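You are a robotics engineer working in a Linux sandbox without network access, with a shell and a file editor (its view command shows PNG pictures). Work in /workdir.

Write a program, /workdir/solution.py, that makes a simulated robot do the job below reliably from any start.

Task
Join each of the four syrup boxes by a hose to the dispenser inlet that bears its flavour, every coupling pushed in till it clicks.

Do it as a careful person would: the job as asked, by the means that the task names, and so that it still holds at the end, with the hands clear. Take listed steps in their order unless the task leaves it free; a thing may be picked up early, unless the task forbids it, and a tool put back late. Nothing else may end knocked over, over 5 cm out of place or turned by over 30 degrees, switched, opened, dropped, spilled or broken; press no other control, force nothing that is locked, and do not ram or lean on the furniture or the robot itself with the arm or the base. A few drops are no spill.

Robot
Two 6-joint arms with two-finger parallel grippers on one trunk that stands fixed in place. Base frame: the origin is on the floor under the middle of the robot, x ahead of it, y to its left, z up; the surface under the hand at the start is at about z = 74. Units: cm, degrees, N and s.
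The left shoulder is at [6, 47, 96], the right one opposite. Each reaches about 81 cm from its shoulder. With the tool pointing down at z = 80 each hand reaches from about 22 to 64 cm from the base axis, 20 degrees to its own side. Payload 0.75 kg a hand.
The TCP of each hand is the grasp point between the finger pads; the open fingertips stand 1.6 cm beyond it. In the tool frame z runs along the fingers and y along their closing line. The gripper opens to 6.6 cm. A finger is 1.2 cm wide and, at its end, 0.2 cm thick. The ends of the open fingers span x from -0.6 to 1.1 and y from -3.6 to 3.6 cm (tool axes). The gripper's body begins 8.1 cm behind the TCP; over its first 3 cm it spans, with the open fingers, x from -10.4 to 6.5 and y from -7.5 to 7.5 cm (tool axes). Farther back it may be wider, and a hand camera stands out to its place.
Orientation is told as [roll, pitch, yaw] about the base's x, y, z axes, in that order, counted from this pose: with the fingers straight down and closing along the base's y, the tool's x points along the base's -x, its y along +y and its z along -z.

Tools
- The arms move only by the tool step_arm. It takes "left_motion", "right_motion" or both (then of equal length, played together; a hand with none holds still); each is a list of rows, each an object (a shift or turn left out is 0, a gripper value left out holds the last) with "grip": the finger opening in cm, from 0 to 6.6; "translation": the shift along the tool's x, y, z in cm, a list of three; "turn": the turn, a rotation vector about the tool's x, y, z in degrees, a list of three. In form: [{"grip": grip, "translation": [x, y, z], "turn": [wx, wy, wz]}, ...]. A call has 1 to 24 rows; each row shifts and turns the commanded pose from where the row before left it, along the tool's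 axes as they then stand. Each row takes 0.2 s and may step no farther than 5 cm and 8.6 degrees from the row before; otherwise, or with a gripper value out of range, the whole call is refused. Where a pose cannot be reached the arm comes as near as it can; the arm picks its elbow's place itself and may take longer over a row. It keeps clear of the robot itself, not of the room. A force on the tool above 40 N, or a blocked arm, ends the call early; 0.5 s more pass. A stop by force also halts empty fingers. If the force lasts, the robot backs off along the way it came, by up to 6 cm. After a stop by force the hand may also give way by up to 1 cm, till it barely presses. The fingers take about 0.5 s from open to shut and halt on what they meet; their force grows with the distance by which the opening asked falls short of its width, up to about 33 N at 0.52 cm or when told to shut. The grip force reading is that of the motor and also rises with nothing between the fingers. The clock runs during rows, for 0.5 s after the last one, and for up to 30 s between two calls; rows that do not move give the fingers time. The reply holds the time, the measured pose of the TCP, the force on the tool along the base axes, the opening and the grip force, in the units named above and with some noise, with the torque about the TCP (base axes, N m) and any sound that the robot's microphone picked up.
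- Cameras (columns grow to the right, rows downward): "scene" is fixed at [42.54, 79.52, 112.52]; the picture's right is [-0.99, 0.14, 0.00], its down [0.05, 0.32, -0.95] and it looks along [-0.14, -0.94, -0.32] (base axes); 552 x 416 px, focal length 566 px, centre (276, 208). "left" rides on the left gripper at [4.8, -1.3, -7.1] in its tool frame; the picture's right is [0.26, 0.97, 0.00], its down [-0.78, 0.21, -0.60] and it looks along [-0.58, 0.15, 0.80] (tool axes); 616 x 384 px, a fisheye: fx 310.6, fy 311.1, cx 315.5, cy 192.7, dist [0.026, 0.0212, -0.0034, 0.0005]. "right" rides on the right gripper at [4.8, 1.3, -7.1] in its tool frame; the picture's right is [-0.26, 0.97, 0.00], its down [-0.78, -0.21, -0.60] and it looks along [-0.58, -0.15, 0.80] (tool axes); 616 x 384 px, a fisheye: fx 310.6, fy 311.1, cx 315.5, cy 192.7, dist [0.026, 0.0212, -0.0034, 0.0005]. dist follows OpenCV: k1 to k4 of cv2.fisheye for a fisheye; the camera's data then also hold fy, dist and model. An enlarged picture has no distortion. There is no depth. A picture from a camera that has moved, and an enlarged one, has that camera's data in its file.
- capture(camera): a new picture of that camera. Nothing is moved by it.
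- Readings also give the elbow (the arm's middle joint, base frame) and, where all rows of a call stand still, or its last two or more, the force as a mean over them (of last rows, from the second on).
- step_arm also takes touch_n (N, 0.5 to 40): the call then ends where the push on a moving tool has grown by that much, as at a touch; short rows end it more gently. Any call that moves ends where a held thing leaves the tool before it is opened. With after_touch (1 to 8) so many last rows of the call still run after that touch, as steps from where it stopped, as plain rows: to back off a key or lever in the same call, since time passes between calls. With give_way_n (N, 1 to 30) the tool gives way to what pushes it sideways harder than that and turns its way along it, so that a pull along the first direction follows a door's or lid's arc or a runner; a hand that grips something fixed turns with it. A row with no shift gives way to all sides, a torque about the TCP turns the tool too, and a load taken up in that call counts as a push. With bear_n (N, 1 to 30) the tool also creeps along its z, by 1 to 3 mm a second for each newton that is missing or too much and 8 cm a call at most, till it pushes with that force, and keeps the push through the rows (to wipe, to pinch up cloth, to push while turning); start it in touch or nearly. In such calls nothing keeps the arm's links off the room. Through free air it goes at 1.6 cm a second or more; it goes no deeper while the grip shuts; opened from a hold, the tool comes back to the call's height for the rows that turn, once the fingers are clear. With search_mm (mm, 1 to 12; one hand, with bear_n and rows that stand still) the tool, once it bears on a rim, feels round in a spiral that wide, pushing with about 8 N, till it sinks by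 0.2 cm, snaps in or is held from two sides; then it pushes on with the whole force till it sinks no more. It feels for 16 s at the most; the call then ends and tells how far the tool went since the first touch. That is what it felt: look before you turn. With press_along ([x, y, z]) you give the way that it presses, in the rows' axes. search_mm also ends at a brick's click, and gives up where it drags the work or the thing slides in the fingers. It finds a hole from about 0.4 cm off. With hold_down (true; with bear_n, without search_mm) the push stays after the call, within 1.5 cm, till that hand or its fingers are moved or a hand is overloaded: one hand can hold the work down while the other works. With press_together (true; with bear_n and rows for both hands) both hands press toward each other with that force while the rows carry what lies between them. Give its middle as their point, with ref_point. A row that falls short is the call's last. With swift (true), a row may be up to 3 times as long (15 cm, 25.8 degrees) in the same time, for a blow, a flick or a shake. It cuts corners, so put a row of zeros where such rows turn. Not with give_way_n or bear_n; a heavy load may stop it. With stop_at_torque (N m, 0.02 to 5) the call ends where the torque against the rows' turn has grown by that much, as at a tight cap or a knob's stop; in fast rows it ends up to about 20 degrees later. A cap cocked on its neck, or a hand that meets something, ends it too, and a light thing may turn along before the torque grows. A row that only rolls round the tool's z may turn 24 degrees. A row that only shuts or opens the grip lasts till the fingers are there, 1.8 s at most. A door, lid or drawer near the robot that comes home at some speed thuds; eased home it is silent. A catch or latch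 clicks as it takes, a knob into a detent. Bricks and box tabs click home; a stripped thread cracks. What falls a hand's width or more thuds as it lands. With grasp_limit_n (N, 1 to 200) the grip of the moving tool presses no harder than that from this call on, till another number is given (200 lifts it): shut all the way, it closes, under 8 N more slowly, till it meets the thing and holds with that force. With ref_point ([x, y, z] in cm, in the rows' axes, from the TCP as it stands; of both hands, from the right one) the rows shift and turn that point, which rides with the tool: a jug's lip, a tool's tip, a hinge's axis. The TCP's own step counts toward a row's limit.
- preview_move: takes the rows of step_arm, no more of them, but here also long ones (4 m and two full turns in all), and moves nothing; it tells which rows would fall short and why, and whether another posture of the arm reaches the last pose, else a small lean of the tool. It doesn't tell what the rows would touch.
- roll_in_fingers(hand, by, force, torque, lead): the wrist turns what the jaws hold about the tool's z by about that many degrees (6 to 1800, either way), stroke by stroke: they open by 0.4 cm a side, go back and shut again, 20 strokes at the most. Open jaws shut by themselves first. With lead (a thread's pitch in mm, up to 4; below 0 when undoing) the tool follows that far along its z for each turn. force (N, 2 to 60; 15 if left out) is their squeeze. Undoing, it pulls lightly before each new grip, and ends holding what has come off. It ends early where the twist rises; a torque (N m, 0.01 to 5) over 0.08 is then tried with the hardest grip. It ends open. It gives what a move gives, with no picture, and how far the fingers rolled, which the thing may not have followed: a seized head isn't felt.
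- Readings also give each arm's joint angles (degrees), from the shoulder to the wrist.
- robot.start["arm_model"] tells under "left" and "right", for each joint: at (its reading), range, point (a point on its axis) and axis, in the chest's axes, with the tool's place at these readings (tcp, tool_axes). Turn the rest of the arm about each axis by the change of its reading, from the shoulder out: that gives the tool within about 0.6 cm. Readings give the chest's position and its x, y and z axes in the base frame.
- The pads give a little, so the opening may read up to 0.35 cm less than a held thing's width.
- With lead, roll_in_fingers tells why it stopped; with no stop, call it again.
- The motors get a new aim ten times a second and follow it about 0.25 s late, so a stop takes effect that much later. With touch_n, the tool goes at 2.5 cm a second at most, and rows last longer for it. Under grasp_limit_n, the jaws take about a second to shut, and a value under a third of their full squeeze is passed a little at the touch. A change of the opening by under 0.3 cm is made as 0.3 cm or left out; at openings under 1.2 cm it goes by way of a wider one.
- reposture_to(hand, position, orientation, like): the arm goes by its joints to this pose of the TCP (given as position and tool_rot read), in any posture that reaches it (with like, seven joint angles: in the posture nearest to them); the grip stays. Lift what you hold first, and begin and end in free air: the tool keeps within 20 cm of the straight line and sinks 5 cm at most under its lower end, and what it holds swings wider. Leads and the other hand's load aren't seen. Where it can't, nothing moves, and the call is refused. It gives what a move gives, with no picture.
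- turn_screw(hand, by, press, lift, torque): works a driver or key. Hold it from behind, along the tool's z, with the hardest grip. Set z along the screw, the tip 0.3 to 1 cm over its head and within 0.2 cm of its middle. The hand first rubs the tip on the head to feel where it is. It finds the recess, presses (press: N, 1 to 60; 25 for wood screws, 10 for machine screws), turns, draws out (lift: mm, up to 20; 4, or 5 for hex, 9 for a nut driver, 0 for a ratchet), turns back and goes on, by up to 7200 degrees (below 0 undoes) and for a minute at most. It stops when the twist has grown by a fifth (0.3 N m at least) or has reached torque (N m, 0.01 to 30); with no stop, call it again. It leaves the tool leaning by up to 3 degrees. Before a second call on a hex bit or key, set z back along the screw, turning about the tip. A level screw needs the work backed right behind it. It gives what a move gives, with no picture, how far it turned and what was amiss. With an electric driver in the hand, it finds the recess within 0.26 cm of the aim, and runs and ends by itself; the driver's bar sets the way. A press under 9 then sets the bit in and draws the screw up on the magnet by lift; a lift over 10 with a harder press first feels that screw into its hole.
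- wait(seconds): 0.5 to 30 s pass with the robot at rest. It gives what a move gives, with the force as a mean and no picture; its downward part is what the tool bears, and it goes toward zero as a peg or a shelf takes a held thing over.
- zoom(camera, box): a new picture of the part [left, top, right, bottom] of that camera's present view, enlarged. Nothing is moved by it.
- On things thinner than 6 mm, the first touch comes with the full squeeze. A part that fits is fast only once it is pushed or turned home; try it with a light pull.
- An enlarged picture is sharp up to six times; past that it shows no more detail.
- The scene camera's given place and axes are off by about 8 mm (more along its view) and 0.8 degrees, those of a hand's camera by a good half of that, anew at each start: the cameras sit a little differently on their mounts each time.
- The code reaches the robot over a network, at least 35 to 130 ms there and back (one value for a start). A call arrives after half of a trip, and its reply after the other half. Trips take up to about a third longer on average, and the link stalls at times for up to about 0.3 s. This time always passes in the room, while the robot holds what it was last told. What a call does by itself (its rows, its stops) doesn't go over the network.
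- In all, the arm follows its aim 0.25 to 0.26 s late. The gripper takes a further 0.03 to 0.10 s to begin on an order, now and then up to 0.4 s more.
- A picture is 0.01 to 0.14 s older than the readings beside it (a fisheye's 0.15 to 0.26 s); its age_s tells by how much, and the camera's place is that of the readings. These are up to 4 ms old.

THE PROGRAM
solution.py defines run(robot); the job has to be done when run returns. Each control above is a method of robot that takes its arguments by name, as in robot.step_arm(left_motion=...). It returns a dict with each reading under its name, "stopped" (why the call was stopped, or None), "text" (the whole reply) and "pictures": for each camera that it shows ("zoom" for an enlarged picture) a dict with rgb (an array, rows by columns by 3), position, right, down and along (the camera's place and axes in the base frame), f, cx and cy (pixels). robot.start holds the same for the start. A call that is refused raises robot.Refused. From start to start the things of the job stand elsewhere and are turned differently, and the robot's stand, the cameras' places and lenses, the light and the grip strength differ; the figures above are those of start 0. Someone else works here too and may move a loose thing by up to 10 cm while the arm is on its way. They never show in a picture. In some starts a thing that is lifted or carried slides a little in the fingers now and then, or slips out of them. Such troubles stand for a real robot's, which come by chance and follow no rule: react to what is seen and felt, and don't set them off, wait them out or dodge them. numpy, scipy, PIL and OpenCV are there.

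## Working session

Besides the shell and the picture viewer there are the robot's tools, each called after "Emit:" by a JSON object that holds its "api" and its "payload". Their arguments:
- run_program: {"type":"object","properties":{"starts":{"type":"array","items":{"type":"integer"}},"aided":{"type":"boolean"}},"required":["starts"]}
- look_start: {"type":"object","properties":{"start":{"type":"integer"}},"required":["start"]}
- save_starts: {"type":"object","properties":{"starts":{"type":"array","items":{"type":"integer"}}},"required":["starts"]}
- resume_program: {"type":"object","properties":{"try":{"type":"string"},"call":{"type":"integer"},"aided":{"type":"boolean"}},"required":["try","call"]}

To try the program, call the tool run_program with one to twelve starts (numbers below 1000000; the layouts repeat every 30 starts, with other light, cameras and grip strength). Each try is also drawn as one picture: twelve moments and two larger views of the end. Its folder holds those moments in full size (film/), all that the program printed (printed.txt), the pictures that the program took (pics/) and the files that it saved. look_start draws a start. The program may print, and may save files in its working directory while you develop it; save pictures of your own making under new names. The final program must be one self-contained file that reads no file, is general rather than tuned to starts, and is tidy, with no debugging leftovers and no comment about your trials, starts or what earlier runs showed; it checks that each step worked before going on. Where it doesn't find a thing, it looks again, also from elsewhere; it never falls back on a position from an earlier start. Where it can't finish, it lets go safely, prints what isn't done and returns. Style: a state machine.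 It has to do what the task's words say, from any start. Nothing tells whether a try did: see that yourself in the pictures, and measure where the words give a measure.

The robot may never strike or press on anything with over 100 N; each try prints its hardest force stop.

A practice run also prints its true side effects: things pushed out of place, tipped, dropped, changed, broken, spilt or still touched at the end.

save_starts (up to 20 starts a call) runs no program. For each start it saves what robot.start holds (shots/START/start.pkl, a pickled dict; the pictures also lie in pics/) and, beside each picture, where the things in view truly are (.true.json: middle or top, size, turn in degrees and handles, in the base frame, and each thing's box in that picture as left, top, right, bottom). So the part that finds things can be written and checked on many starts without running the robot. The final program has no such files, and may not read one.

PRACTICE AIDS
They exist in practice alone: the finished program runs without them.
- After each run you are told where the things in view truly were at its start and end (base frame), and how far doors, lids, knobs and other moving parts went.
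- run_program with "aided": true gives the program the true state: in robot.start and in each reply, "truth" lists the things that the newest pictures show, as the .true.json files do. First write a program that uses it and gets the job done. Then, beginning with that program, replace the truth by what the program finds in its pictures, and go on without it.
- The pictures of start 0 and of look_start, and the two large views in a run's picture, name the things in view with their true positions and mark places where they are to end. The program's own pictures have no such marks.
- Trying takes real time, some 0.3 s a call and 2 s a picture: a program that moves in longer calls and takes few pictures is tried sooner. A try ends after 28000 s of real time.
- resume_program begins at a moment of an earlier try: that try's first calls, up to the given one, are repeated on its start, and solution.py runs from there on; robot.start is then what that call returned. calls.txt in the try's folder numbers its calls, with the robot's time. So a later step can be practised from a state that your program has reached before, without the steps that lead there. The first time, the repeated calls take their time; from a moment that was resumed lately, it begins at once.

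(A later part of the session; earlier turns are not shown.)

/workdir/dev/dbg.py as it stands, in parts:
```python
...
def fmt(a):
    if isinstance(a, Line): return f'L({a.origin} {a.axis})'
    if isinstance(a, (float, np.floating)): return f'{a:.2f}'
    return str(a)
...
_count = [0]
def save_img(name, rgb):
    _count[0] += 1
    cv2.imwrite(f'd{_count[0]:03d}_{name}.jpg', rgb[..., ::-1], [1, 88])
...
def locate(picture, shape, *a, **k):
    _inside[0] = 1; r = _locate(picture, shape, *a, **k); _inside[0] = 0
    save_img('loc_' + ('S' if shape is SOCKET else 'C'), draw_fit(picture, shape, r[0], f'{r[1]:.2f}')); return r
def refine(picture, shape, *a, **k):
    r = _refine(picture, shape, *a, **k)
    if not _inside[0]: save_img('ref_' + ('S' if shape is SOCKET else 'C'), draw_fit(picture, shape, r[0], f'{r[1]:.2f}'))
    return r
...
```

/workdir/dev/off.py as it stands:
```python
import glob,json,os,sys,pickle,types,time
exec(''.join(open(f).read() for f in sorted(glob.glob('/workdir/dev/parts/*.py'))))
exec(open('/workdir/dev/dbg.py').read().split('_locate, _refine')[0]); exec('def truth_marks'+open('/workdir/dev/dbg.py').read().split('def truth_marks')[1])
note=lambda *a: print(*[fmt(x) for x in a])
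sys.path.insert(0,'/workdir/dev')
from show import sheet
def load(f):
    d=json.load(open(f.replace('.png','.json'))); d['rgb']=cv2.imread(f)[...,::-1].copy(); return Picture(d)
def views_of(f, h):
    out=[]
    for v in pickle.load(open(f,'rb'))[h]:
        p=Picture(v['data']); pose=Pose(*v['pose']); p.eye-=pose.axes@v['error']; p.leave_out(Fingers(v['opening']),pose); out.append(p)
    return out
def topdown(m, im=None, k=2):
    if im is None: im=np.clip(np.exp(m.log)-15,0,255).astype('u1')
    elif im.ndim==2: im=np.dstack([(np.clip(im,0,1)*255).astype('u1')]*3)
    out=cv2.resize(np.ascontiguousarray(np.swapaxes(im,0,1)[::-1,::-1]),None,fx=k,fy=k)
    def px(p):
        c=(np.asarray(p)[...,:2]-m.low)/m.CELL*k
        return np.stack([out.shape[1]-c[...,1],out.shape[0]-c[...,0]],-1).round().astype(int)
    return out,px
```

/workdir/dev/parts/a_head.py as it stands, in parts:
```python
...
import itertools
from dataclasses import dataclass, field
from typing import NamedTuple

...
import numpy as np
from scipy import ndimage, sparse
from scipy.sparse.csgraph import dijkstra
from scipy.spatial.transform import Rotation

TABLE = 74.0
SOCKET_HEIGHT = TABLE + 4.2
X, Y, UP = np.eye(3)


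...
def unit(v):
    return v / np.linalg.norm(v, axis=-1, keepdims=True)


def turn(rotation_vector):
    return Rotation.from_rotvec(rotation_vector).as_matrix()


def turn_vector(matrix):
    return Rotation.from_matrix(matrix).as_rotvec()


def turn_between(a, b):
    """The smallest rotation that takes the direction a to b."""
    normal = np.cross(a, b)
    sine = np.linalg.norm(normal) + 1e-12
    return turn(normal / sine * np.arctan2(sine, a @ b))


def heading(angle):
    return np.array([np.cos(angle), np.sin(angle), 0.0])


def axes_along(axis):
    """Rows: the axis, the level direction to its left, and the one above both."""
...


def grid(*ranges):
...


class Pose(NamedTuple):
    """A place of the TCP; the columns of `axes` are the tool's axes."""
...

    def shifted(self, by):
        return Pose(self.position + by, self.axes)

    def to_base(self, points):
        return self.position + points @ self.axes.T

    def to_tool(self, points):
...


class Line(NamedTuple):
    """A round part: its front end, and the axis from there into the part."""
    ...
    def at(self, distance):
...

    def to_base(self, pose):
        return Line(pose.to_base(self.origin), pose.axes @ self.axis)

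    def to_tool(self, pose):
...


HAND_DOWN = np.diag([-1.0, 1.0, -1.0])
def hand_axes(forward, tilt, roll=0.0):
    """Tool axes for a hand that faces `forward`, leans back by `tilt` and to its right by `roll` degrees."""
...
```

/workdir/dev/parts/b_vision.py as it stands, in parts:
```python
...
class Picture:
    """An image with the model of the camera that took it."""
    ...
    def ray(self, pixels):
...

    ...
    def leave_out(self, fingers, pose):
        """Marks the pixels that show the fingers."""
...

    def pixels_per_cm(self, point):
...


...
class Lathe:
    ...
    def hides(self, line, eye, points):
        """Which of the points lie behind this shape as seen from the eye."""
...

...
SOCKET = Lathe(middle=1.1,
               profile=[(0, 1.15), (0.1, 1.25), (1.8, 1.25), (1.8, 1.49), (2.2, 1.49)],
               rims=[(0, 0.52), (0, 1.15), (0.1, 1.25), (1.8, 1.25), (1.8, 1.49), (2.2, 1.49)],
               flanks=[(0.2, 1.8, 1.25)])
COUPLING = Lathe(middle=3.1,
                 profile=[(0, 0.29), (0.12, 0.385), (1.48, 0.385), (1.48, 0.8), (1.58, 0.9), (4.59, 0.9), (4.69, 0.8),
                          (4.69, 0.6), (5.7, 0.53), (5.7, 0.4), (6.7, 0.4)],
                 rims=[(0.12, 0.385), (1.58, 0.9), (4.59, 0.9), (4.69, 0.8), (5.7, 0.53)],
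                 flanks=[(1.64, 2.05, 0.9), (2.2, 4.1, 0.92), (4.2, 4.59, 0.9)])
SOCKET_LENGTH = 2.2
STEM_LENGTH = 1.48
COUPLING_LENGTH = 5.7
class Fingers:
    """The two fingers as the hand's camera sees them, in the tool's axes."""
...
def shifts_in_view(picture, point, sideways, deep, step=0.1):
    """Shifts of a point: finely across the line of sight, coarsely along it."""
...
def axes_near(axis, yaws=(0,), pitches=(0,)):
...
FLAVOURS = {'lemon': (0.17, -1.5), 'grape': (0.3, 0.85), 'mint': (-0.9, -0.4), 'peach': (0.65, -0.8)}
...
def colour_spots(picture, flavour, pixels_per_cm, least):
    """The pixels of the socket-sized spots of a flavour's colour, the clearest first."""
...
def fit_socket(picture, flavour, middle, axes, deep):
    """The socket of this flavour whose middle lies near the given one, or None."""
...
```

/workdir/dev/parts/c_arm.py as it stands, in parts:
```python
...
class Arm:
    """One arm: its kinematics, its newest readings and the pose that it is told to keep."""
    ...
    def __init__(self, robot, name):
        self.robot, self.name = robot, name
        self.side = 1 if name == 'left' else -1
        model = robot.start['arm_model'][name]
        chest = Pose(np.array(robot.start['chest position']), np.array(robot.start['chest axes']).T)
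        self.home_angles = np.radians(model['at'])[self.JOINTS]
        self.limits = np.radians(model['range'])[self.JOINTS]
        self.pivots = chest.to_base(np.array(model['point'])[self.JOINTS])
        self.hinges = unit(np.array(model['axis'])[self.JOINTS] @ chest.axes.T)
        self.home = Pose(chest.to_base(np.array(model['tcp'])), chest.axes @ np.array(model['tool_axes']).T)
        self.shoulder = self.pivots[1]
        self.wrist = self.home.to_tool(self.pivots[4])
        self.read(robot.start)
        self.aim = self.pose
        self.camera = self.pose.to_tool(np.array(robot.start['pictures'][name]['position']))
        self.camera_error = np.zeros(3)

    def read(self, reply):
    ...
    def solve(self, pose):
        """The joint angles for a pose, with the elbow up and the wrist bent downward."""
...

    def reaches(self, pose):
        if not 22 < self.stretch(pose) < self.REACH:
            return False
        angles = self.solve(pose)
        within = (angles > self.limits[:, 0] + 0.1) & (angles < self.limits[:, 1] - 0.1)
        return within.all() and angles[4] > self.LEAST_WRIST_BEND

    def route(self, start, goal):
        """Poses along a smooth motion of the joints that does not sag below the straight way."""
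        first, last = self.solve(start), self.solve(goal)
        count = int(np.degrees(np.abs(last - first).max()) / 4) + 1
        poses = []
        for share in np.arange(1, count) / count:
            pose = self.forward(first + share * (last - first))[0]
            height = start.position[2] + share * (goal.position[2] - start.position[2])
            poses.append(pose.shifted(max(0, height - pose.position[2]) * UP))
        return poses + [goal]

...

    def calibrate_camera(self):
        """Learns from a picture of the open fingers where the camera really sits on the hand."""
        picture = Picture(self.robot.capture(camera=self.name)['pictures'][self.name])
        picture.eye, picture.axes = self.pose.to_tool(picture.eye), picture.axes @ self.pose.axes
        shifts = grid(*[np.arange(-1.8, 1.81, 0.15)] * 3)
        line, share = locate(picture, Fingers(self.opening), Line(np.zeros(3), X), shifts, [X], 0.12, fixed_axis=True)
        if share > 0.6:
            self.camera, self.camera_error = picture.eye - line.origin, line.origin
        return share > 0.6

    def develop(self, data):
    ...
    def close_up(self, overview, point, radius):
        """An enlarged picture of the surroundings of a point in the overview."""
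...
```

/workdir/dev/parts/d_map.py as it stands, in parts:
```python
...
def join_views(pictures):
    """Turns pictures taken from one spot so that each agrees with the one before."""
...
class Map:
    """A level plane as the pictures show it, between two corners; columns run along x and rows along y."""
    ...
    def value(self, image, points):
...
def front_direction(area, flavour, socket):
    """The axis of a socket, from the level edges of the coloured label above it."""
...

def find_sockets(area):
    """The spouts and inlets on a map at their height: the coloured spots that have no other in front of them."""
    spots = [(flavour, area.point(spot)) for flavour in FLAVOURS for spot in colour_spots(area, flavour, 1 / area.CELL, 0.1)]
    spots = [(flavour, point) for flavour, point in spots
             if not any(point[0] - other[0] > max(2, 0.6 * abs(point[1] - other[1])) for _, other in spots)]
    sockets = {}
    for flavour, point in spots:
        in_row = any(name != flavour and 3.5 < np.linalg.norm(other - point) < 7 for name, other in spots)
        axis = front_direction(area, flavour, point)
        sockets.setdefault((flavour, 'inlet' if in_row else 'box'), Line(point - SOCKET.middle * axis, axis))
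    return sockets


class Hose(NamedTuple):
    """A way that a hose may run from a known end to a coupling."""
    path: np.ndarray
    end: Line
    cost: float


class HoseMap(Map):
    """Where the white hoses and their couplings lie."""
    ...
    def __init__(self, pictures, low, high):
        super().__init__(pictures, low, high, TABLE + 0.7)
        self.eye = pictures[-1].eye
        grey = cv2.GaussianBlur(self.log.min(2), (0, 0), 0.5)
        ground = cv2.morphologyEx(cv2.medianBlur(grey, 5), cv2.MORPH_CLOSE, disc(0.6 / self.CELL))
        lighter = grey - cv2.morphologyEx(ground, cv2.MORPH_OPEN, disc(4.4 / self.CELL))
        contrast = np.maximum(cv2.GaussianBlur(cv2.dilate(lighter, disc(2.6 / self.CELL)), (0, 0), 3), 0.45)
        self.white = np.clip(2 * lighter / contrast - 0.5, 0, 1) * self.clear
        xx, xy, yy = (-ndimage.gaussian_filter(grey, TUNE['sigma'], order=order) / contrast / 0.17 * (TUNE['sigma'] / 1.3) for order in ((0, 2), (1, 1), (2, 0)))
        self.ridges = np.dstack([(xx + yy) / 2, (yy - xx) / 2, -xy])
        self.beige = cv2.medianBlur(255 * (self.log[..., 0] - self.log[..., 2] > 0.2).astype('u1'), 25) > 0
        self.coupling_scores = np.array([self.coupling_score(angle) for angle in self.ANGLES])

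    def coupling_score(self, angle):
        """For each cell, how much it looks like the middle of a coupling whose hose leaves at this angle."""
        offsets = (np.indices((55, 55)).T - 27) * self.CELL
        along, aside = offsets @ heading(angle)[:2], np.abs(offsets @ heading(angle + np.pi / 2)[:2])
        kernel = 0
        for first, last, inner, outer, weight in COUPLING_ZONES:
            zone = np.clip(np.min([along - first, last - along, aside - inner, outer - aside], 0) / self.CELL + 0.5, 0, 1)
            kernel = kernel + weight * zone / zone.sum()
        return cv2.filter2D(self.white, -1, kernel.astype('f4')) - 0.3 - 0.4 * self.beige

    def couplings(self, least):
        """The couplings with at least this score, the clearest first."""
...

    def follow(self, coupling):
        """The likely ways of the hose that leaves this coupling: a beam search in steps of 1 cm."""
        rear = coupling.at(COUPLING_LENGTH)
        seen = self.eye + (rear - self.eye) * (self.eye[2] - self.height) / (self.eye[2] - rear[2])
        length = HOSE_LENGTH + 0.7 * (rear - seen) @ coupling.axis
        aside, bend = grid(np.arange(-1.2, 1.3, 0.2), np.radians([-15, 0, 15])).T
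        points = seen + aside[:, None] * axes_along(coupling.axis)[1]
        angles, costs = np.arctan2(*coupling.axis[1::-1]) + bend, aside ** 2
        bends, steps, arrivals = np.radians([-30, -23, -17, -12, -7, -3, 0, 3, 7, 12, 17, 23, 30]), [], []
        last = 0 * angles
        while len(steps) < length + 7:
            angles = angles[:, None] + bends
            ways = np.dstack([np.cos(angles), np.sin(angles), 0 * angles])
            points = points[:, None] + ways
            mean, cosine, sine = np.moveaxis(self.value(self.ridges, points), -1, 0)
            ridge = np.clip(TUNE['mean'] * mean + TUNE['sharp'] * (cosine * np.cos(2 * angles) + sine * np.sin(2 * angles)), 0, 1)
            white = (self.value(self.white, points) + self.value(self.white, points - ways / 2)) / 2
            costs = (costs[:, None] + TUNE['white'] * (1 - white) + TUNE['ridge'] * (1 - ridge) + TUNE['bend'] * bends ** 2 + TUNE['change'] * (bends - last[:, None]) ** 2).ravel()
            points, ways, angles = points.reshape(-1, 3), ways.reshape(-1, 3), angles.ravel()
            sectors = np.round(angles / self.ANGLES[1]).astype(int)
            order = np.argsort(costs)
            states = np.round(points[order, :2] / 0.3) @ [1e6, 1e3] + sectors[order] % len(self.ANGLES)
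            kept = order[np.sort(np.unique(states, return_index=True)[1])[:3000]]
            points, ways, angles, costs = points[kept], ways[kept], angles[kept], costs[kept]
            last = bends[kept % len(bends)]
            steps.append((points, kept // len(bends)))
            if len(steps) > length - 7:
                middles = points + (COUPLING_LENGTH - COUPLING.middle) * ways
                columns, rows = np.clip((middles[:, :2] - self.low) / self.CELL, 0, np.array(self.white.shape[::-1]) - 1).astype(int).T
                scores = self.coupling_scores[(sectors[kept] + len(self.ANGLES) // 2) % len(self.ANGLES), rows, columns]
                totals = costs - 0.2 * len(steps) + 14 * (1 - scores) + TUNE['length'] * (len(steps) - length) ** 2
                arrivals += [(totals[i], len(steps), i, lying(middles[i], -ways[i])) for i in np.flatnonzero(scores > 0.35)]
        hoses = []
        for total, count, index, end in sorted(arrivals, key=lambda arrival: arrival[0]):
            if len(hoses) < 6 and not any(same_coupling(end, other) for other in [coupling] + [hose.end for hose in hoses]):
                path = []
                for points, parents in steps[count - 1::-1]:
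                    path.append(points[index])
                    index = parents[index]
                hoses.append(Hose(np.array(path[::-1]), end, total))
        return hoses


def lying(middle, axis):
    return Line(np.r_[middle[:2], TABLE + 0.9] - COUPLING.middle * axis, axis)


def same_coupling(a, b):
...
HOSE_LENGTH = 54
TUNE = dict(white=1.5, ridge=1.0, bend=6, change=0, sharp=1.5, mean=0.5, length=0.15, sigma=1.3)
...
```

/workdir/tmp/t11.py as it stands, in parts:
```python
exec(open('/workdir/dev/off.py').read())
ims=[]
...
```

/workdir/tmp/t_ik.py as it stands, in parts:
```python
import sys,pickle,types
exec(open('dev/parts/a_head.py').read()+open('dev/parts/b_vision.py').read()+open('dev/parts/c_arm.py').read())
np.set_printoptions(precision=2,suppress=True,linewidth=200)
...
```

```bash
cd /workdir; python3 - <<'EOF'
import re
p='dev/parts/a_head.py'; s=open(p).read()
s=s.replace("from dataclasses import dataclass, field\n","from dataclasses import dataclass\n").replace("from scipy import ndimage, sparse\nfrom scipy.sparse.csgraph import dijkstra\n","from scipy import ndimage\nfrom scipy.spatial.distance import cdist\n")
s=s.replace("X, Y, UP = np.eye(3)\n","""CARRY_HEIGHT = TABLE + 15
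X, Y, UP = np.eye(3)


class Setback(Exception):
    \"\"\"A step did not work; the job goes on from a new look at the table.\"\"\"
""")
s=s.replace("""    def to_base(self, points):
        return self.position""","""    def raised_to(self, height):
        return self.shifted(max(0, height - self.position[2]) * UP)

    def turned(self, rotation, pivot):
        return Pose(pivot + rotation @ (self.position - pivot), rotation @ self.axes)

    def to_base(self, points):
        return self.position""")
s=s.replace("""    def to_base(self, pose):
        return Line""","""    def shifted(self, by):
        return Line(self.origin + by, self.axis)

    def to_base(self, pose):
        return Line""")
open(p,'w').write(s)

p='dev/parts/c_arm.py'; s=open(p).read()
a=s.index("    def reaches("); b=s.index("    def route(")
s=s[:a]+'''    def reaches(self, pose, spare=0.0):
        if not 22 < self.stretch(pose) < self.REACH - spare:
            return False
        angles = self.solve(pose)
        within = (angles > self.limits[:, 0] + 0.1) & (angles < self.limits[:, 1] - 0.1)
        return within.all() and angles[4] > self.LEAST_WRIST_BEND + np.radians(3 * spare)

'''+s[b:]
s=s.replace("""            pose = self.forward(first + share * (last - first))[0]
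            height = start.position[2] + share * (goal.position[2] - start.position[2])
            poses.append(pose.shifted(max(0, height - pose.position[2]) * UP))
""","""            height = start.position[2] + share * (goal.position[2] - start.position[2])
            poses.append(self.forward(first + share * (last - first))[0].raised_to(height))
""")
a=s.index("    def follow("); b=s.index("    def calibrate_camera(")
s=s[:a]+'''    def follow(self, poses, step=4.5, grip=None, **options):
        """Goes straight from pose to pose. Any stop but an awaited touch is a setback."""
        rows, aims = [], [self.aim]
        for goal in poses:
            start = aims[-1]
            shift, spin = goal.position - start.position, turn_vector(start.axes.T @ goal.axes)
            count = int(max(np.linalg.norm(shift) / step, np.linalg.norm(spin) / np.radians(1.8 * step))) + 1
            for _ in range(count):
                rows.append({'translation': list(shift @ aims[-1].axes / count), 'turn': list(np.degrees(spin) / count)})
                aims.append(Pose(aims[-1].position + shift / count, aims[-1].axes @ turn(spin / count)))
        rows.append({})
        if grip is not None:
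            rows[0]['grip'] = grip
        for first in range(0, len(rows), 24):
            self.read(self.robot.step_arm(**{self.name + '_motion': rows[first:first + 24]}, **options))
            if 'lies on the row' in self.reply['text']:
                way = unit(aims[-1].position - aims[0].position)
                self.aim = aims[0].shifted((self.pose.position - aims[0].position) @ way * way)
                return
            if self.reply['stopped'] or 'out of reach' in self.reply['text']:
                note('STOP', self.name, self.reply['text'], self.pose.position, aims[-1].position)
                self.aim = self.pose
                raise Setback(self.reply['stopped'] or 'a pose is out of reach')
        self.aim = aims[-1]

    def travel(self, goal, **options):
        self.follow(self.route(self.aim, goal), **options)

    def correct(self, goal, **options):
        """Moves the aim by what the readings lack of the goal, which makes up for friction and sag."""
        aim = Pose(self.aim.position + goal.position - self.pose.position, goal.axes @ self.pose.axes.T @ self.aim.axes)
        self.follow([aim], step=1.5, **options)

    def renew_aim(self):
        """Tells the robot the aim outright, since rows only add to an aim that stops may have changed."""
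        angles = Rotation.from_matrix(self.aim.axes @ HAND_DOWN).as_euler('xyz', degrees=True)
        self.read(self.robot.reposture_to(hand=self.name, position=list(self.aim.position), orientation=list(angles),
                                          like=self.reply[self.name + '_joint angles']))

    def grip(self, opening, **options):
        self.follow([], grip=opening, **options)

    def press(self, pose, force, point):
        """Aims so far beyond a pose that the soft joints, held there, exert this force through this point."""
        angles = self.solve(pose)
        torques = self.forward(angles)[1].T @ np.r_[force, np.cross(point - pose.position, force)]
        self.follow([self.forward(angles + torques / self.STIFFNESS)[0]], step=3)

'''+s[b:]
open(p,'w').write(s)

p='dev/parts/d_map.py'; s=open(p).read()
s=s.replace("""        xx, xy, yy = (-ndimage.gaussian_filter(grey, TUNE['sigma'], order=order) / contrast / 0.17 * (TUNE['sigma'] / 1.3) for order in ((0, 2), (1, 1), (2, 0)))
""","""        xx, xy, yy = (-6 * ndimage.gaussian_filter(grey, 1.3, order=order) / contrast for order in ((0, 2), (1, 1), (2, 0)))
""")
s=s.replace("        last = 0 * angles\n","").replace("            last = bends[kept % len(bends)]\n","")
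s=s.replace("TUNE['mean']","0.5").replace("TUNE['sharp']","1.5").replace("TUNE['white']","1.5").replace("TUNE['ridge'] * ","").replace("TUNE['bend']","6").replace(" + TUNE['change'] * (bends - last[:, None]) ** 2","").replace("TUNE['length']","0.15")
s=re.sub(r"TUNE = dict.*\n","",s)
s=s.replace("""        rear = coupling.at(COUPLING_LENGTH)
        seen = self.eye + (rear - self.eye) * (self.eye[2] - self.height) / (self.eye[2] - rear[2])
""","""        rear = coupling.at(COUPLING_LENGTH)
        seen = self.image_of(rear)
""")
s=s.replace("""    def coupling_score(self""","""    def image_of(self, point):
        \"\"\"Where a raised point shows on the map.\"\"\"
        return self.eye + (point - self.eye) * (self.eye[2] - self.height) / (self.eye[2] - point[2])

    def coupling_score(self""")
a=s.index("def find_sockets("); b=s.index("class Hose(")
s=s[:a]+'''def front_spots(area):
    """The coloured spots on a map at the sockets' height that have no other, such as a label's, in front of them."""
    spots = [(flavour, area.point(spot)) for flavour in FLAVOURS for spot in colour_spots(area, flavour, 1 / area.CELL, 0.11)]
    return [(flavour, point) for flavour, point in spots
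            if not any(point[0] - other[0] > max(2, 0.6 * abs(point[1] - other[1])) for _, other in spots)]


def find_sockets(area, known):
    """The spouts of the boxes and the inlets, by flavour and kind; one that is hidden now stays as it was known."""
    spots, sockets = front_spots(area), {}
    for flavour, point in spots:
        if (flavour, 'inlet') in known:
            in_row = np.linalg.norm(known[flavour, 'inlet'].origin - point) < 9
        else:
            in_row = any(name != flavour and 3.5 < np.linalg.norm(other - point) < 7 for name, other in spots)
        sockets.setdefault((flavour, 'inlet' if in_row else 'box'), point)
    row = sorted((point for (_, kind), point in sockets.items() if kind == 'inlet'), key=lambda point: point[1])
    if len(row) < 3:
        raise Setback('the inlets are not in sight')
    for (flavour, kind), point in sockets.items():
        axis = front_direction(area, flavour, point) if kind == 'box' else unit(np.cross(row[-1] - row[0], UP))
        sockets[flavour, kind] = Line(point - SOCKET.middle * axis, axis)
    return {**known, **sockets}


'''+s[b:]
s=s.replace('''def lying(''','''    def offset_from(self, earlier, point):
        """How far the surroundings of a point of an earlier map lie off on this one, and how alike they look."""
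        reach = 5.6
        around = (np.indices(np.array(self.white.shape[::-1]) + 2 * round(reach / self.CELL)).T + 0.5) - reach / self.CELL
        now, fits = cv2.GaussianBlur(self.white, (0, 0), 2), []
        for angle in np.radians([-8, -4, 0, 4, 8]):
            points = point + (self.point(around) - point) @ turn(angle * UP)
            before = cv2.GaussianBlur(earlier.value(earlier.white, points), (0, 0), 2)
            likeness = np.nan_to_num(cv2.matchTemplate(before, now, cv2.TM_CCOEFF_NORMED, mask=self.clear.astype('f4')))
            offsets = reach - self.CELL * np.indices(likeness.shape[::-1]).T
            likeness -= 0.003 * (offsets ** 2).sum(2)
            fits.append((likeness.max(), *offsets.reshape(-1, 2)[likeness.argmax()]))
        likeness, *offset = max(fits)
        return np.array([*offset, 0]), likeness


def lying(''').replace("        return hoses\n\n\n    def offset_from","        return hoses\n\n    def offset_from")
open(p,'w').write(s.rstrip('\n')+'\n\n')
EOF
cat > dev/parts/e_plan.py <<'EOF'

# ------------------------------------------------------------------ the survey of one side of the table

def plugged_in(socket):
    """The coupling that sits home in a socket."""
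    return Line(socket.at(STEM_LENGTH), -socket.axis)


class Survey:
    """The sockets and hoses on one side of the table, as that side's arm sees them from above."""
    SPOTS = [(31, 19, 109), (34, 25, 108), (28, 14, 108), (28, 25, 110)]

    def __init__(self, arm, attempt, known, plugged):
        self.side, pictures = arm.side, []
        spot = self.SPOTS[attempt % len(self.SPOTS)] * np.array([1, arm.side, 1])
        for pitch in np.radians([-31, -17, -3, 11, 25]):
            axes = turn(-pitch * Y) @ hand_axes(heading(np.radians(-15 * arm.side)), 0)
            arm.travel(Pose(spot - axes @ arm.camera, axes), grip=6.6)
            if not arm.calibrated:
                arm.calibrate_camera()
            pictures.append(arm.picture())
        join_views(pictures)
        keep('survey', pictures, known, plugged, arm)
        self.read(pictures, known, plugged)

    def read(self, pictures, known, plugged):
        wide = Map(pictures, (35, 22 * self.side - 46), (72, 22 * self.side + 46), SOCKET_HEIGHT)
        self.sockets = find_sockets(wide, known)
        self.dispenser = np.mean([line.origin for (_, kind), line in self.sockets.items() if kind == 'inlet'], 0)
        middle = self.dispenser + [-15, 20 * self.side, 0]
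        self.map = HoseMap(pictures, middle - [27, 42, 0], middle + [27, 42, 0])
        self.plugged = {key: plugged_in(self.sockets[key]) for key in plugged if key in self.sockets}
        self.obstacles = Obstacles(self.sockets, self.plugged)
        self.loose = [coupling for coupling in self.map.couplings(0.7) if self.is_loose(coupling)]
        self.own = [coupling for coupling in self.loose if (coupling.at(8) - self.dispenser)[1] * self.side > 0]

    def is_loose(self, coupling):
        middle = coupling.at(COUPLING.middle)
        return all(np.linalg.norm(self.map.image_of(other.at(COUPLING.middle)) - middle) > 2.2 for other in self.plugged.values())

    def table_edge(self):
        """How far ahead of the robot the table begins."""
        chroma = self.map.log[..., ::2] - self.map.log[..., 1:2]
        table = np.median(chroma[np.abs(self.map.points[..., 0] - self.dispenser[0] + 12) < 8], 0)
        share = (np.linalg.norm(chroma - table, axis=2) < 0.15).mean(0)
        return self.map.points[0, np.argmax(share > 0.35), 0]

    def far_ends(self, key, hint):
        """The couplings that may end the hose that is plugged in here, as pairs (cost, coupling), the likeliest first.

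        An end costs what its own hose costs, plus the best account of the couplings that are then left over.
        """
        ways = [(coupling, way) for coupling in self.own for way in self.map.follow(coupling) if self.is_loose(way.end)]
        hoses = [hose for hose in self.map.follow(self.plugged[key]) if self.is_loose(hose.end)]
        hoses += [Hose(np.zeros((1, 3)), coupling, 25) for coupling in self.loose]
        ends = []
        for hose in hoses:
            def left_over(*used):
                return 10 * sum(not any(same_coupling(coupling, end) for end in used) for coupling in self.own)

            accounts = [way.cost + 0.5 * (cdist(way.path, hose.path).min(1) < 0.6).sum() + left_over(hose.end, start, way.end)
                        for start, way in ways if not (same_coupling(start, hose.end) or same_coupling(way.end, hose.end))]
            hinted = hint is not None and np.linalg.norm(hint.at(3) - hose.end.at(3)) < 4
            end = next((coupling for coupling in self.loose if same_coupling(coupling, hose.end)), hose.end)
            ends.append((hose.cost + min(accounts + [left_over(hose.end)]) - 4 * hinted, end, hose))
        ends.sort(key=lambda end: end[0])
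        keep('ends', self, ends)
        return [(cost, end) for i, (cost, end, _) in enumerate(ends) if not any(same_coupling(end, e[1]) for e in ends[:i])]


# ------------------------------------------------------------------ room for the hand

def hand_points(opening):
    """Points all over the hand, in the tool's axes."""
    fingers = [(x, side * (opening / 2 + y), z) for share in np.linspace(0, 1, 9) for side in (1, -1)
               for x, y, z in [(-0.2 - 2.1 * share, 0.2 + 2.8 * share, 1.67 - 7.2 * share),
                               (0.8 + 1.9 * share, 0.2 + 2.8 * share, 1.67 - 7.2 * share)]]
    return np.concatenate([fingers, HAND_BODY])


# The housing, the rail, the motor with the wrist, and the camera: from and to along each of the tool's axes.
HAND_BODY = np.concatenate([grid(*(np.linspace(low, high, int((high - low) / 2.5) + 2) for low, high in part)) for part in (
    [(-10.4, -5), (-2.4, 2.4), (-14, -9.3)], [(-3, 3), (-7.5, 7.5), (-10.5, -7.6)],
    [(-3.3, 3), (-3, 3), (-28, -10)], [(3.5, 7), (-3.3, 3.3), (-10, -6.5)])])


class Obstacles:
    """The boxes, the dispenser, the sockets and the plugged couplings, as upright blocks along the sockets' axes."""
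    # From, to (along the axis), half the width, and the height of the top above the table.
    SPOUT, PLUG = (0, SOCKET_LENGTH, 1.4, 5.7), (STEM_LENGTH - COUPLING_LENGTH, 0, 0.9, 5.1)
    BODIES = {'box': [(SOCKET_LENGTH, 24, 5.5, 11.5)], 'inlet': [(SOCKET_LENGTH, 24, 4, 8.5), (7, 24, 4, 30)]}

    def __init__(self, sockets, plugged):
        blocks = [(key, size) for key in sockets for size in [self.SPOUT] + self.BODIES[key[1]] + [self.PLUG] * (key in plugged)]
        self.spouts = [key if size is self.SPOUT else None for key, size in blocks]
        self.first, self.last, self.half_width, self.top = np.array([size for _, size in blocks]).T
        self.frames = np.array([axes_along(sockets[key].axis)[:2] for key, _ in blocks])
        self.origins = np.array([sockets[key].origin for key, _ in blocks])

    def clearance(self, points, but=None):
        """The least distance of the points from the blocks; the spout `but` does not count."""
        along, aside = np.einsum('pbk,bik->ipb', points[:, None] - self.origins, self.frames)
        beyond = np.array([np.maximum(self.first - along, along - self.last), np.abs(aside) - self.half_width,
                           points[:, 2:] - TABLE - self.top])
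        distances = np.linalg.norm(np.maximum(beyond, 0), axis=0) + np.minimum(beyond.max(0), 0)
        return distances[:, [but is None or key != but for key in self.spouts]].min()

    def hand_clearance(self, pose, opening, but=None):
        return self.clearance(pose.to_base(hand_points(opening)), but)


# ------------------------------------------------------------------ planning

class Grasp(NamedTuple):
    """How the fingers take a lying coupling: `place` cm from its tip, facing its tip or else `backward`."""
    place: float = 3.3
    tilt: float = 25
    roll: float = 0
    opening: float = 3.4
    backward: bool = False

    @property
    def on_hose(self):
        return self.place > COUPLING_LENGTH

    def upward(self, coupling):
        return -hand_axes(coupling.axis if self.backward else -coupling.axis, 0, self.roll)[:, 2]

    def pose(self, coupling):
        """Where the TCP is when the lower fingertip just reaches the surface that the coupling lies on."""
        tilt, roll = np.radians([self.tilt, self.roll])
        height = 1.67 * np.cos(tilt) + 0.3 * np.sin(tilt) + 0.5 * abs(np.sin(tilt))
        height += ((self.opening / 2 + 0.2) * abs(np.sin(roll)) - 0.9) / np.cos(roll)
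        return Pose(coupling.at(self.place) + height * self.upward(coupling),
                    hand_axes(coupling.axis if self.backward else -coupling.axis, self.tilt, self.roll))

    def clutter(self, area, coupling):
        """How white the map is where the fingertips come down."""
        ahead = 0.012 * self.tilt * (1 if self.backward else -1)
        lengths, widths = np.linspace(-0.8, 0.8, 5) + self.place + ahead, np.linspace(1.45, self.opening / 2 + 0.6, 4)
        zones = [coupling.origin + grid(lengths, side * widths, [0]) @ axes_along(coupling.axis) for side in (1, -1)]
        return area.value(area.white, np.array(zones)).mean(1).sum()

    def awkwardness(self):
        return (2 * abs(self.place - 3.3) ** 0.5 + abs(self.tilt - 25) / 15 + (self.roll / 11) ** 2
                + 2.5 * (3.4 - self.opening) + 2 * self.backward)


ROLLS = (0, 10, -10, 18, -18)
PLUGGING_GRASPS = [Grasp(*values) for values in itertools.product((3.3, 2.9, 3.9), (25, 35), ROLLS, (3.4, 2.7))]
SHIFTING_GRASPS = [Grasp(*values) for values in itertools.product((3.3, 2.2, 4.1, 6.6), (25, 0), ROLLS, (3.4, 2.7), (False, True))]
TWIST = 8


def backed_off(pose, distance):
    return pose.shifted(pose.axes @ [0.2 * distance, 0, -distance])


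def best_grasp(arm, survey, coupling, grasps, failures):
    """The cost and the best of these grasps, or None; those like one that has failed here cost more."""
    failed = [grasp for place, grasp in failures if np.linalg.norm(place.at(3) - coupling.at(3)) < 2]
    costs = [grasp.awkwardness() + 10 * grasp.clutter(survey.map, coupling)
             + sum(2 + 4 * (grasp.place == other.place) for other in failed) for grasp in grasps]
    best = None
    for cost, grasp in sorted(zip(costs, grasps)):
        if best and cost > best[0]:
            break
        pose = grasp.pose(coupling)
        poses = [pose, backed_off(pose, 5), backed_off(pose, 5).raised_to(CARRY_HEIGHT)]
        if all(arm.reaches(each, spare=1.5) for each in poses):
            clearance = min(survey.obstacles.hand_clearance(each, grasp.opening) for each in poses)
            cost += 2 * max(0, 2 - clearance) ** 2
            if clearance > 0.4 and (best is None or cost < best[0]):
                best = cost, grasp
    return best


def plugging_pose(held, socket, gap, roll):
    """The pose that puts the tip of a coupling, held as given, `gap` before a socket."""
    axes = hand_axes(socket.axis, np.degrees(np.arctan2(-held.axis[2], held.axis[0])), roll)
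    axes = turn_between(axes @ -held.axis, socket.axis) @ axes
    return Pose(socket.at(-gap) - axes @ held.origin, axes)


def plugging_roll(arm, survey, key, socket, held, spare):
    """The cost and the best roll of the hand for plugging, or None. `socket` is where the arm will find the socket."""
    options = []
    for roll in np.arange(-20, 36, 2.5) * -arm.side:
        twists = [plugging_pose(held, socket, -STEM_LENGTH - 0.4, roll + twist) for twist in (TWIST, -TWIST)]
        if all(arm.reaches(pose, spare) for pose in twists + [plugging_pose(held, socket, 5, roll)]):
            surveyed = [plugging_pose(held, survey.sockets[key], -STEM_LENGTH, roll + twist) for twist in (TWIST, -TWIST)]
            clearance = min(survey.obstacles.hand_clearance(pose, 2.2, but=key) for pose in surveyed)
            stretch = max(map(arm.stretch, twists))
            cost = (roll / 18) ** 2 + 2 * max(0, 1.5 - clearance) ** 2 + 0.1 * max(0, stretch + 4 - arm.REACH) ** 2
            options += [(cost, roll)] * int(clearance > 0.3 * spare - 0.3)
    return min(options, default=None)


def nominal_hold(tilt):
    coupling = Line(np.zeros(3), -X)
    return coupling.to_tool(Grasp(tilt=tilt).pose(coupling))


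def resting_place(survey, arm, grasp, taker, near, anchor, away=0):
    """Where and with which grasp `arm` can lay a coupling down for `taker`: in the open, and best `away` cm from `near`.

    `anchor` is where the far end of the hose is plugged in, if it is.
    """
    area = survey.map
    room = area.CELL * ndimage.distance_transform_edt(area.white < 0.6).astype('f4')
    middles = grid(np.arange(survey.table_edge() + 7, survey.dispenser[0] - 8, 1.5),
                   survey.dispenser[1] + survey.side * np.arange(-15, 40, 1.5), [TABLE + 0.9])
    options = []
    for angle in np.radians(np.arange(-120, 121, 15)):
        model = lying(np.zeros(3), -heading(angle))
        body = middles[:, None] + np.arange(-2, 5)[:, None] * model.axis
        costs = 1.2 * (3 - np.minimum(area.value(room, body), 3)).mean(1) ** 2 + 2 * (1 - model.axis @ near.axis)
        costs += 0.1 * np.abs(np.linalg.norm(middles - near.at(COUPLING.middle), axis=1) - away)
        for hand, pose, spare in ((arm, grasp._replace(roll=0).pose(model), 2), (taker, Grasp().pose(model), 7)):
            wrists = middles - (TABLE + 0.9) * UP + pose.to_base(hand.wrist)
            costs += 0.15 * np.maximum(0, np.linalg.norm(wrists - hand.shoulder, axis=1) + spare - hand.REACH) ** 2
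        if anchor is not None:
            costs += np.maximum(0, np.linalg.norm(middles + 9 * model.axis - anchor.at(12), axis=1) - 0.6 * HOSE_LENGTH)
        options += [(cost, lying(middle, model.axis)) for cost, middle in zip(costs, middles)]
    for _, place in sorted(options, key=lambda option: option[0])[:400]:
        for laying in (grasp._replace(roll=roll, opening=2.7) for roll in ROLLS):
            poses = [(arm, laying.pose(place)), (arm, laying.pose(place).raised_to(CARRY_HEIGHT)), (taker, Grasp().pose(place))]
            if all(hand.reaches(pose, spare=1) and survey.obstacles.hand_clearance(pose, 3.4) > 3 for hand, pose in poses):
                return place, laying
    raise Setback('there is no place to lay the coupling down')

EOF
cat > dev/parts/f_hand.py <<'EOF'

# ------------------------------------------------------------------ handling a coupling

LEAST_SHARE = 0.45


def hover(arm, goal, **options):
    """Goes to a pose by way of the height at which the hand clears the boxes."""
    above = goal.raised_to(CARRY_HEIGHT + 2)
    arm.follow(arm.route(arm.aim, above if arm.reaches(above) else goal) + [goal], **options)


def look_from_above(arm, survey, coupling, grasp):
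    """How far off the survey this arm finds a coupling, when it looks from just above it."""
    middle, forward = coupling.at(COUPLING.middle), coupling.axis if grasp.backward else -coupling.axis
    for tilt, roll in sorted(itertools.product((0, 12, 25, 35), (0, 12, -12, 24, -24)), key=np.linalg.norm):
        axes = hand_axes(forward, tilt, roll)
        pose = Pose(middle - axes @ (arm.camera + [-8, 0, 22]), axes).raised_to(CARRY_HEIGHT + 1)
        if arm.reaches(pose, spare=1) and survey.obstacles.hand_clearance(pose, 6.6) > 2.5:
            break
    else:
        raise Setback('there is no room to look at the coupling')
    hover(arm, pose, grip=6.6)
    area = HoseMap([arm.picture()], middle - 10, middle + 10)
    offset, likeness = area.offset_from(survey.map, middle)
    note('  above', tilt, roll, offset, likeness)
    keep('above', area, coupling, offset)
    if likeness < 0.4:
        raise Setback('the hoses no longer lie as they did')
    return offset


def see_lying(arm, guess, spread):
    picture = arm.close_up(arm.picture(), guess.at(COUPLING.middle), 3.2 + spread)
    shifts = shifts_in_view(picture, guess.at(COUPLING.middle), spread, 0.5 + spread / 2)
    axes = axes_near(guess.axis, (-14, -7, 0, 7, 14), (-10, 0, 10)) if spread > 1 else [guess.axis]
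    coupling, share = locate(picture, COUPLING, guess, shifts, axes)
    note('  lying', coupling.origin - guess.origin, coupling.axis, share)
    if share < LEAST_SHARE:
        raise Setback('the coupling is not where it was')
    return coupling


def take(arm, survey, coupling, grasp):
    """Picks a lying coupling up; returns how it lies in the tool's axes."""
    offset = look_from_above(arm, survey, coupling, grasp)
    coupling = coupling.shifted(offset)
    hover(arm, backed_off(grasp.pose(coupling), 5.5), grip=4.2)
    coupling = see_lying(arm, coupling, 1.8)
    arm.correct(backed_off(grasp.pose(coupling), 3.2))
    coupling = see_lying(arm, coupling, 0.6)
    goal, upward = grasp.pose(coupling), grasp.upward(coupling)
    arm.correct(goal.shifted(2.4 * upward), grip=grasp.opening)
    arm.correct(goal.shifted(1.6 * upward))
    arm.correct(goal.shifted(-0.4 * upward), touch_n=6)
    note('  down', (arm.pose.position - goal.position) @ axes_along(coupling.axis).T)
    arm.grip(0, grasp_limit_n=12 if grasp.on_hose else 200)
    note('  opening', arm.opening)
    check_grip(arm, grasp)
    held = coupling.to_tool(arm.pose)
    lifted = arm.aim.shifted(1.5 * UP)
    arm.follow([lifted, lifted.shifted(2 * coupling.axis + UP), backed_off(lifted, 5).raised_to(CARRY_HEIGHT)], step=2.5)
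    check_grip(arm, grasp)
    return held


def check_grip(arm, grasp):
    least, most = (0.25, 1.3) if grasp.on_hose else (1.35, 2.0)
    if not least < arm.opening < most:
        raise Setback('the fingers do not hold the coupling')


def lay_down(arm, place, grasp):
    goal = grasp.pose(place)
    hover(arm, goal.shifted(3 * UP), step=3)
    arm.follow([arm.aim.shifted(-5 * UP)], touch_n=7)
    note('  laid', arm.pose.position - goal.position)


def let_go(arm):
    """Opens the fingers a little and draws them off upward."""
    arm.aim = arm.aim if np.linalg.norm(arm.aim.position - arm.pose.position) < 5 else arm.pose
    arm.grip(max(3.0, arm.opening), grasp_limit_n=200)
    if arm.aim.position[2] < CARRY_HEIGHT:
        clear = backed_off(arm.aim, 5)
        arm.follow([clear, clear.raised_to(CARRY_HEIGHT + 2)], step=2.5)


def see_held(arm, picture, held, wide):
    """The coupling between the fingers, in the tool's axes; `held` tells about where it is."""
    guess = held.to_base(arm.pose)
    coupling, share = (guess, 0) if wide else refine(picture, COUPLING, guess)
    if share < 0.65:
        shifts = grid(np.arange(-1.4, 1.41, 0.1), np.arange(-0.6, 0.61, 0.1), np.arange(-0.8, 0.81, 0.2))
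        pitched = [turn(np.radians(pitch) * arm.pose.axes[:, 1]) @ guess.axis for pitch in (-21, -14, -7, 0, 7, 14, 21)]
        coupling, share = max((coupling, share), locate(picture, COUPLING, guess, shifts @ axes_along(guess.axis), pitched),
                              key=lambda fit: fit[1])
    note('  held', coupling.to_tool(arm.pose), share)
    if share < LEAST_SHARE:
        raise Setback('the coupling cannot be seen between the fingers')
    return coupling.to_tool(arm.pose)


def fingertip_view(arm, overview):
    return arm.close_up(overview, overview.eye + 10 * overview.ray((320, 175)), 3.8)


def search_socket(arm, overview, flavour, guess):
    """The socket of this flavour near the guess, as the overview shows it, or None."""
    middle = guess.at(SOCKET.middle)
    spots = overview.point(np.reshape(colour_spots(overview, flavour, overview.pixels_per_cm(middle), 0.06), (-1, 2)), middle[2])
    for spot in sorted(spots, key=lambda spot: np.linalg.norm(spot - middle))[:4]:
        if np.linalg.norm(spot - middle) < 13:
            axes = axes_near(guess.axis, (-16, -8, 0, 8, 16))
            socket = fit_socket(arm.close_up(overview, spot, 3.5), flavour, spot, axes, 2.5)
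            note('  spot', spot - middle, socket)
            if socket is not None:
                return socket
    return None


def find_socket(arm, held, flavour, guess, roll):
    """Carries the coupling to above the socket and looks for it; returns the hold and the socket as seen from there."""
    front = plugging_pose(held, guess, 5, roll)
    for aside, back in ((4, 0), (-4, 0), (6, 6)):
        pose = front.shifted(np.array([-back, aside * arm.side, 0]) @ axes_along(guess.axis))
        pose = pose.shifted(-7 * hand_axes(guess.axis, 10, roll)[:, 2]).raised_to(CARRY_HEIGHT - 1)
        if arm.reaches(pose):
            arm.travel(pose, step=3.5)
            overview = arm.picture()
            socket = search_socket(arm, overview, flavour, guess)
            if socket is not None:
                return see_held(arm, fingertip_view(arm, overview), held, wide=True), socket
    raise Setback('the socket is not to be seen')


def measure(arm, overview, held, socket, settled):
    """Fits the coupling and the socket anew in one picture; a `settled` socket keeps its axis."""
    picture = fingertip_view(arm, overview)
    held = see_held(arm, picture, held, wide=False)
    coupling = held.to_base(arm.pose)
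    options = dict(fixed_axis=settled, covered=lambda points: COUPLING.hides(coupling, picture.eye, points))
    found, share = refine(picture, SOCKET, socket, **options)
    if share < 0.6:
        shifts = shifts_in_view(picture, socket.at(SOCKET.middle), 0.8, 0.5)
        found, share = max((found, share), locate(picture, SOCKET, socket, shifts, [socket.axis], **options), key=lambda fit: fit[1])
    note('  socket', found, share, 'tip', tip_offset(arm, held, found), np.degrees(axes_along(found.axis) @ -coupling.axis)[1:])
    if share < LEAST_SHARE:
        raise Setback('the socket is lost from sight')
    return held, found


def tip_offset(arm, held, socket):
    """Where the coupling's tip is from the socket's mouth: inward, to the left and upward."""
    return axes_along(socket.axis) @ (arm.pose.to_base(held.origin) - socket.origin)


def enter(arm, held, socket, flavour, roll):
    """Leads the coupling's tip into the socket by sight; returns the hold and the socket as last seen."""
    front = plugging_pose(held, socket, 4.5, roll)
    arm.travel(front.shifted(front.axes @ [0, -1.2 * arm.side, 0] + 0.7 * UP), step=3)
    overview = arm.picture()
    middle = socket.at(SOCKET.middle)
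    socket = fit_socket(arm.close_up(overview, middle, 3.5), flavour, middle, axes_near(socket.axis, (-6, 0, 6)), 1.5)
    note('  near', socket)
    if socket is None:
        raise Setback('the socket is lost from sight')
    for _ in range(3):
        for gap in (2.8, 1.8, 1.1, 0.5, 0.3, 0.2):
            arm.correct(plugging_pose(held, socket, gap, roll))
            held, socket = measure(arm, overview, held, socket, settled=gap < 2)
            if gap < 1 and np.linalg.norm(tip_offset(arm, held, socket)[1:]) < 0.1:
                break
        for gap in (0.05, -0.3, -0.55):
            arm.correct(plugging_pose(held, socket, gap, roll))
        held, socket = measure(arm, overview, held, socket, settled=True)
        depth, *aside = tip_offset(arm, held, socket)
        if depth > 0.25 and np.linalg.norm(aside) < 0.25:
            return held, socket
        arm.correct(plugging_pose(held, socket, 1.5, roll))
    arm.correct(plugging_pose(held, socket, 3, roll))
    raise Setback('the tip does not go into the socket')


def work(arm, held, socket, forces, done):
    """Pushes along the socket with these forces in turn, twisting to and fro to ease the seal, till `done()`."""
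    start, axis = arm.pose, socket.axis
    pivot = start.to_base(held.at(1))

    def stroke(force, twist):
        advance = np.clip((arm.pose.to_base(held.at(1)) - pivot) @ axis, -2, 1.1) * axis
        arm.press(start.turned(turn(np.radians(twist) * axis), pivot).shifted(advance), force * axis, pivot + advance)
        note('   stroke', force, twist, tip_offset(arm, held, socket), np.array(arm.reply[arm.name + '_force']), 'snap' in arm.reply['text'])
        return done()

    worked = any(stroke(force, twist) for force in forces for twist in (TWIST, -TWIST, TWIST, -TWIST))
    stroke(0, 0)
    return worked


def push_home(arm, held, socket):
    return work(arm, held, socket, (5, 8, 11, 13, 15, 17, 19, 21), lambda: 'snap' in arm.reply['text'])


def draw_out(arm, held, socket):
    return work(arm, held, socket, (-5, -9, -13, -16, -19), lambda: tip_offset(arm, held, socket)[0] < -0.6)

EOF
cat > dev/parts/g_job.py <<'EOF'

# ------------------------------------------------------------------ the job

class Job:
    """A state machine: each state is a method that returns the next one.

    A hose goes to its box first and is then traced from there to its other end, which goes to the inlet.
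    A coupling that no one hand can both pick and plug is first laid down where one can.
    """
    MOST_ROUNDS = 45

    def __init__(self, robot):
        self.robot = robot
        self.arms = {arm.side: arm for arm in (Arm(robot, 'left'), Arm(robot, 'right'))}
        self.arm = None
        self.surveys, self.inlets = {}, {}
        self.order, self.plugged, self.failures = [], set(), []
        self.rounds = self.setbacks = self.doubts = 0
        self.target = self.coupling = self.grasp = self.held = self.socket = self.roll = self.hint = None
        self.after_pick = self.taker = None

    def run(self):
        state = self.find_the_sockets
        while state is not None:
            note(f'[{max(a.reply["time"] for a in self.arms.values()):.0f}]', state.__name__)
            try:
                state = state()
            except (Setback, self.robot.Refused) as trouble:
                note('SETBACK', state.__name__, trouble)
                self.setbacks += 1
                state = self.recover(state)

    def recover(self, failed):
        """The state that follows on a setback."""
        if failed == self.pick:
            self.failures.append((self.coupling, self.grasp))
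        if failed in (self.carry, self.insert) and self.arm.opening > 0.3:
            return self.put_down
        if failed == self.release:
            return self.look if self.order else self.find_the_sockets
        return self.release

    def use(self, arm):
        """Makes this the working arm, with the other out of its way."""
        if arm is not self.arm:
            other = self.arms[-arm.side]
            other.travel(Pose(np.array([30, 42 * other.side, 104]), hand_axes(X, 0)))
            self.arm = arm

    def survey_side(self, side):
        self.use(self.arms[side])
        known = self.surveys[side].sockets if side in self.surveys else {}
        self.surveys[side] = Survey(self.arm, self.setbacks, known, self.plugged)
        return self.surveys[side]

    @property
    def survey(self):
        return self.surveys[self.side_of[self.target[0]]]

    def expected_socket(self, arm):
        flavour, kind = self.target
        return self.inlets[arm.side][flavour] if kind == 'inlet' else self.survey.sockets[self.target]

    # ---- states

    def find_the_sockets(self):
        self.rounds += 1
        if self.rounds > len(Survey.SPOTS):
            return self.finish
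        surveys = [self.survey_side(side) for side in (-1, 1)]
        inlets, boxes = {}, {}
        for flavour in FLAVOURS:
            seen = [(survey.sockets[flavour, 'inlet'], survey.map.eye) for survey in surveys if (flavour, 'inlet') in survey.sockets]
            for survey in surveys:
                aside = (survey.sockets[flavour, 'box'].origin - survey.dispenser)[1] if (flavour, 'box') in survey.sockets else 0
                if aside * survey.side > 0:
                    boxes[flavour] = aside
            if not seen or flavour not in boxes:
                raise Setback(f'the {flavour} box or inlet is not to be seen')
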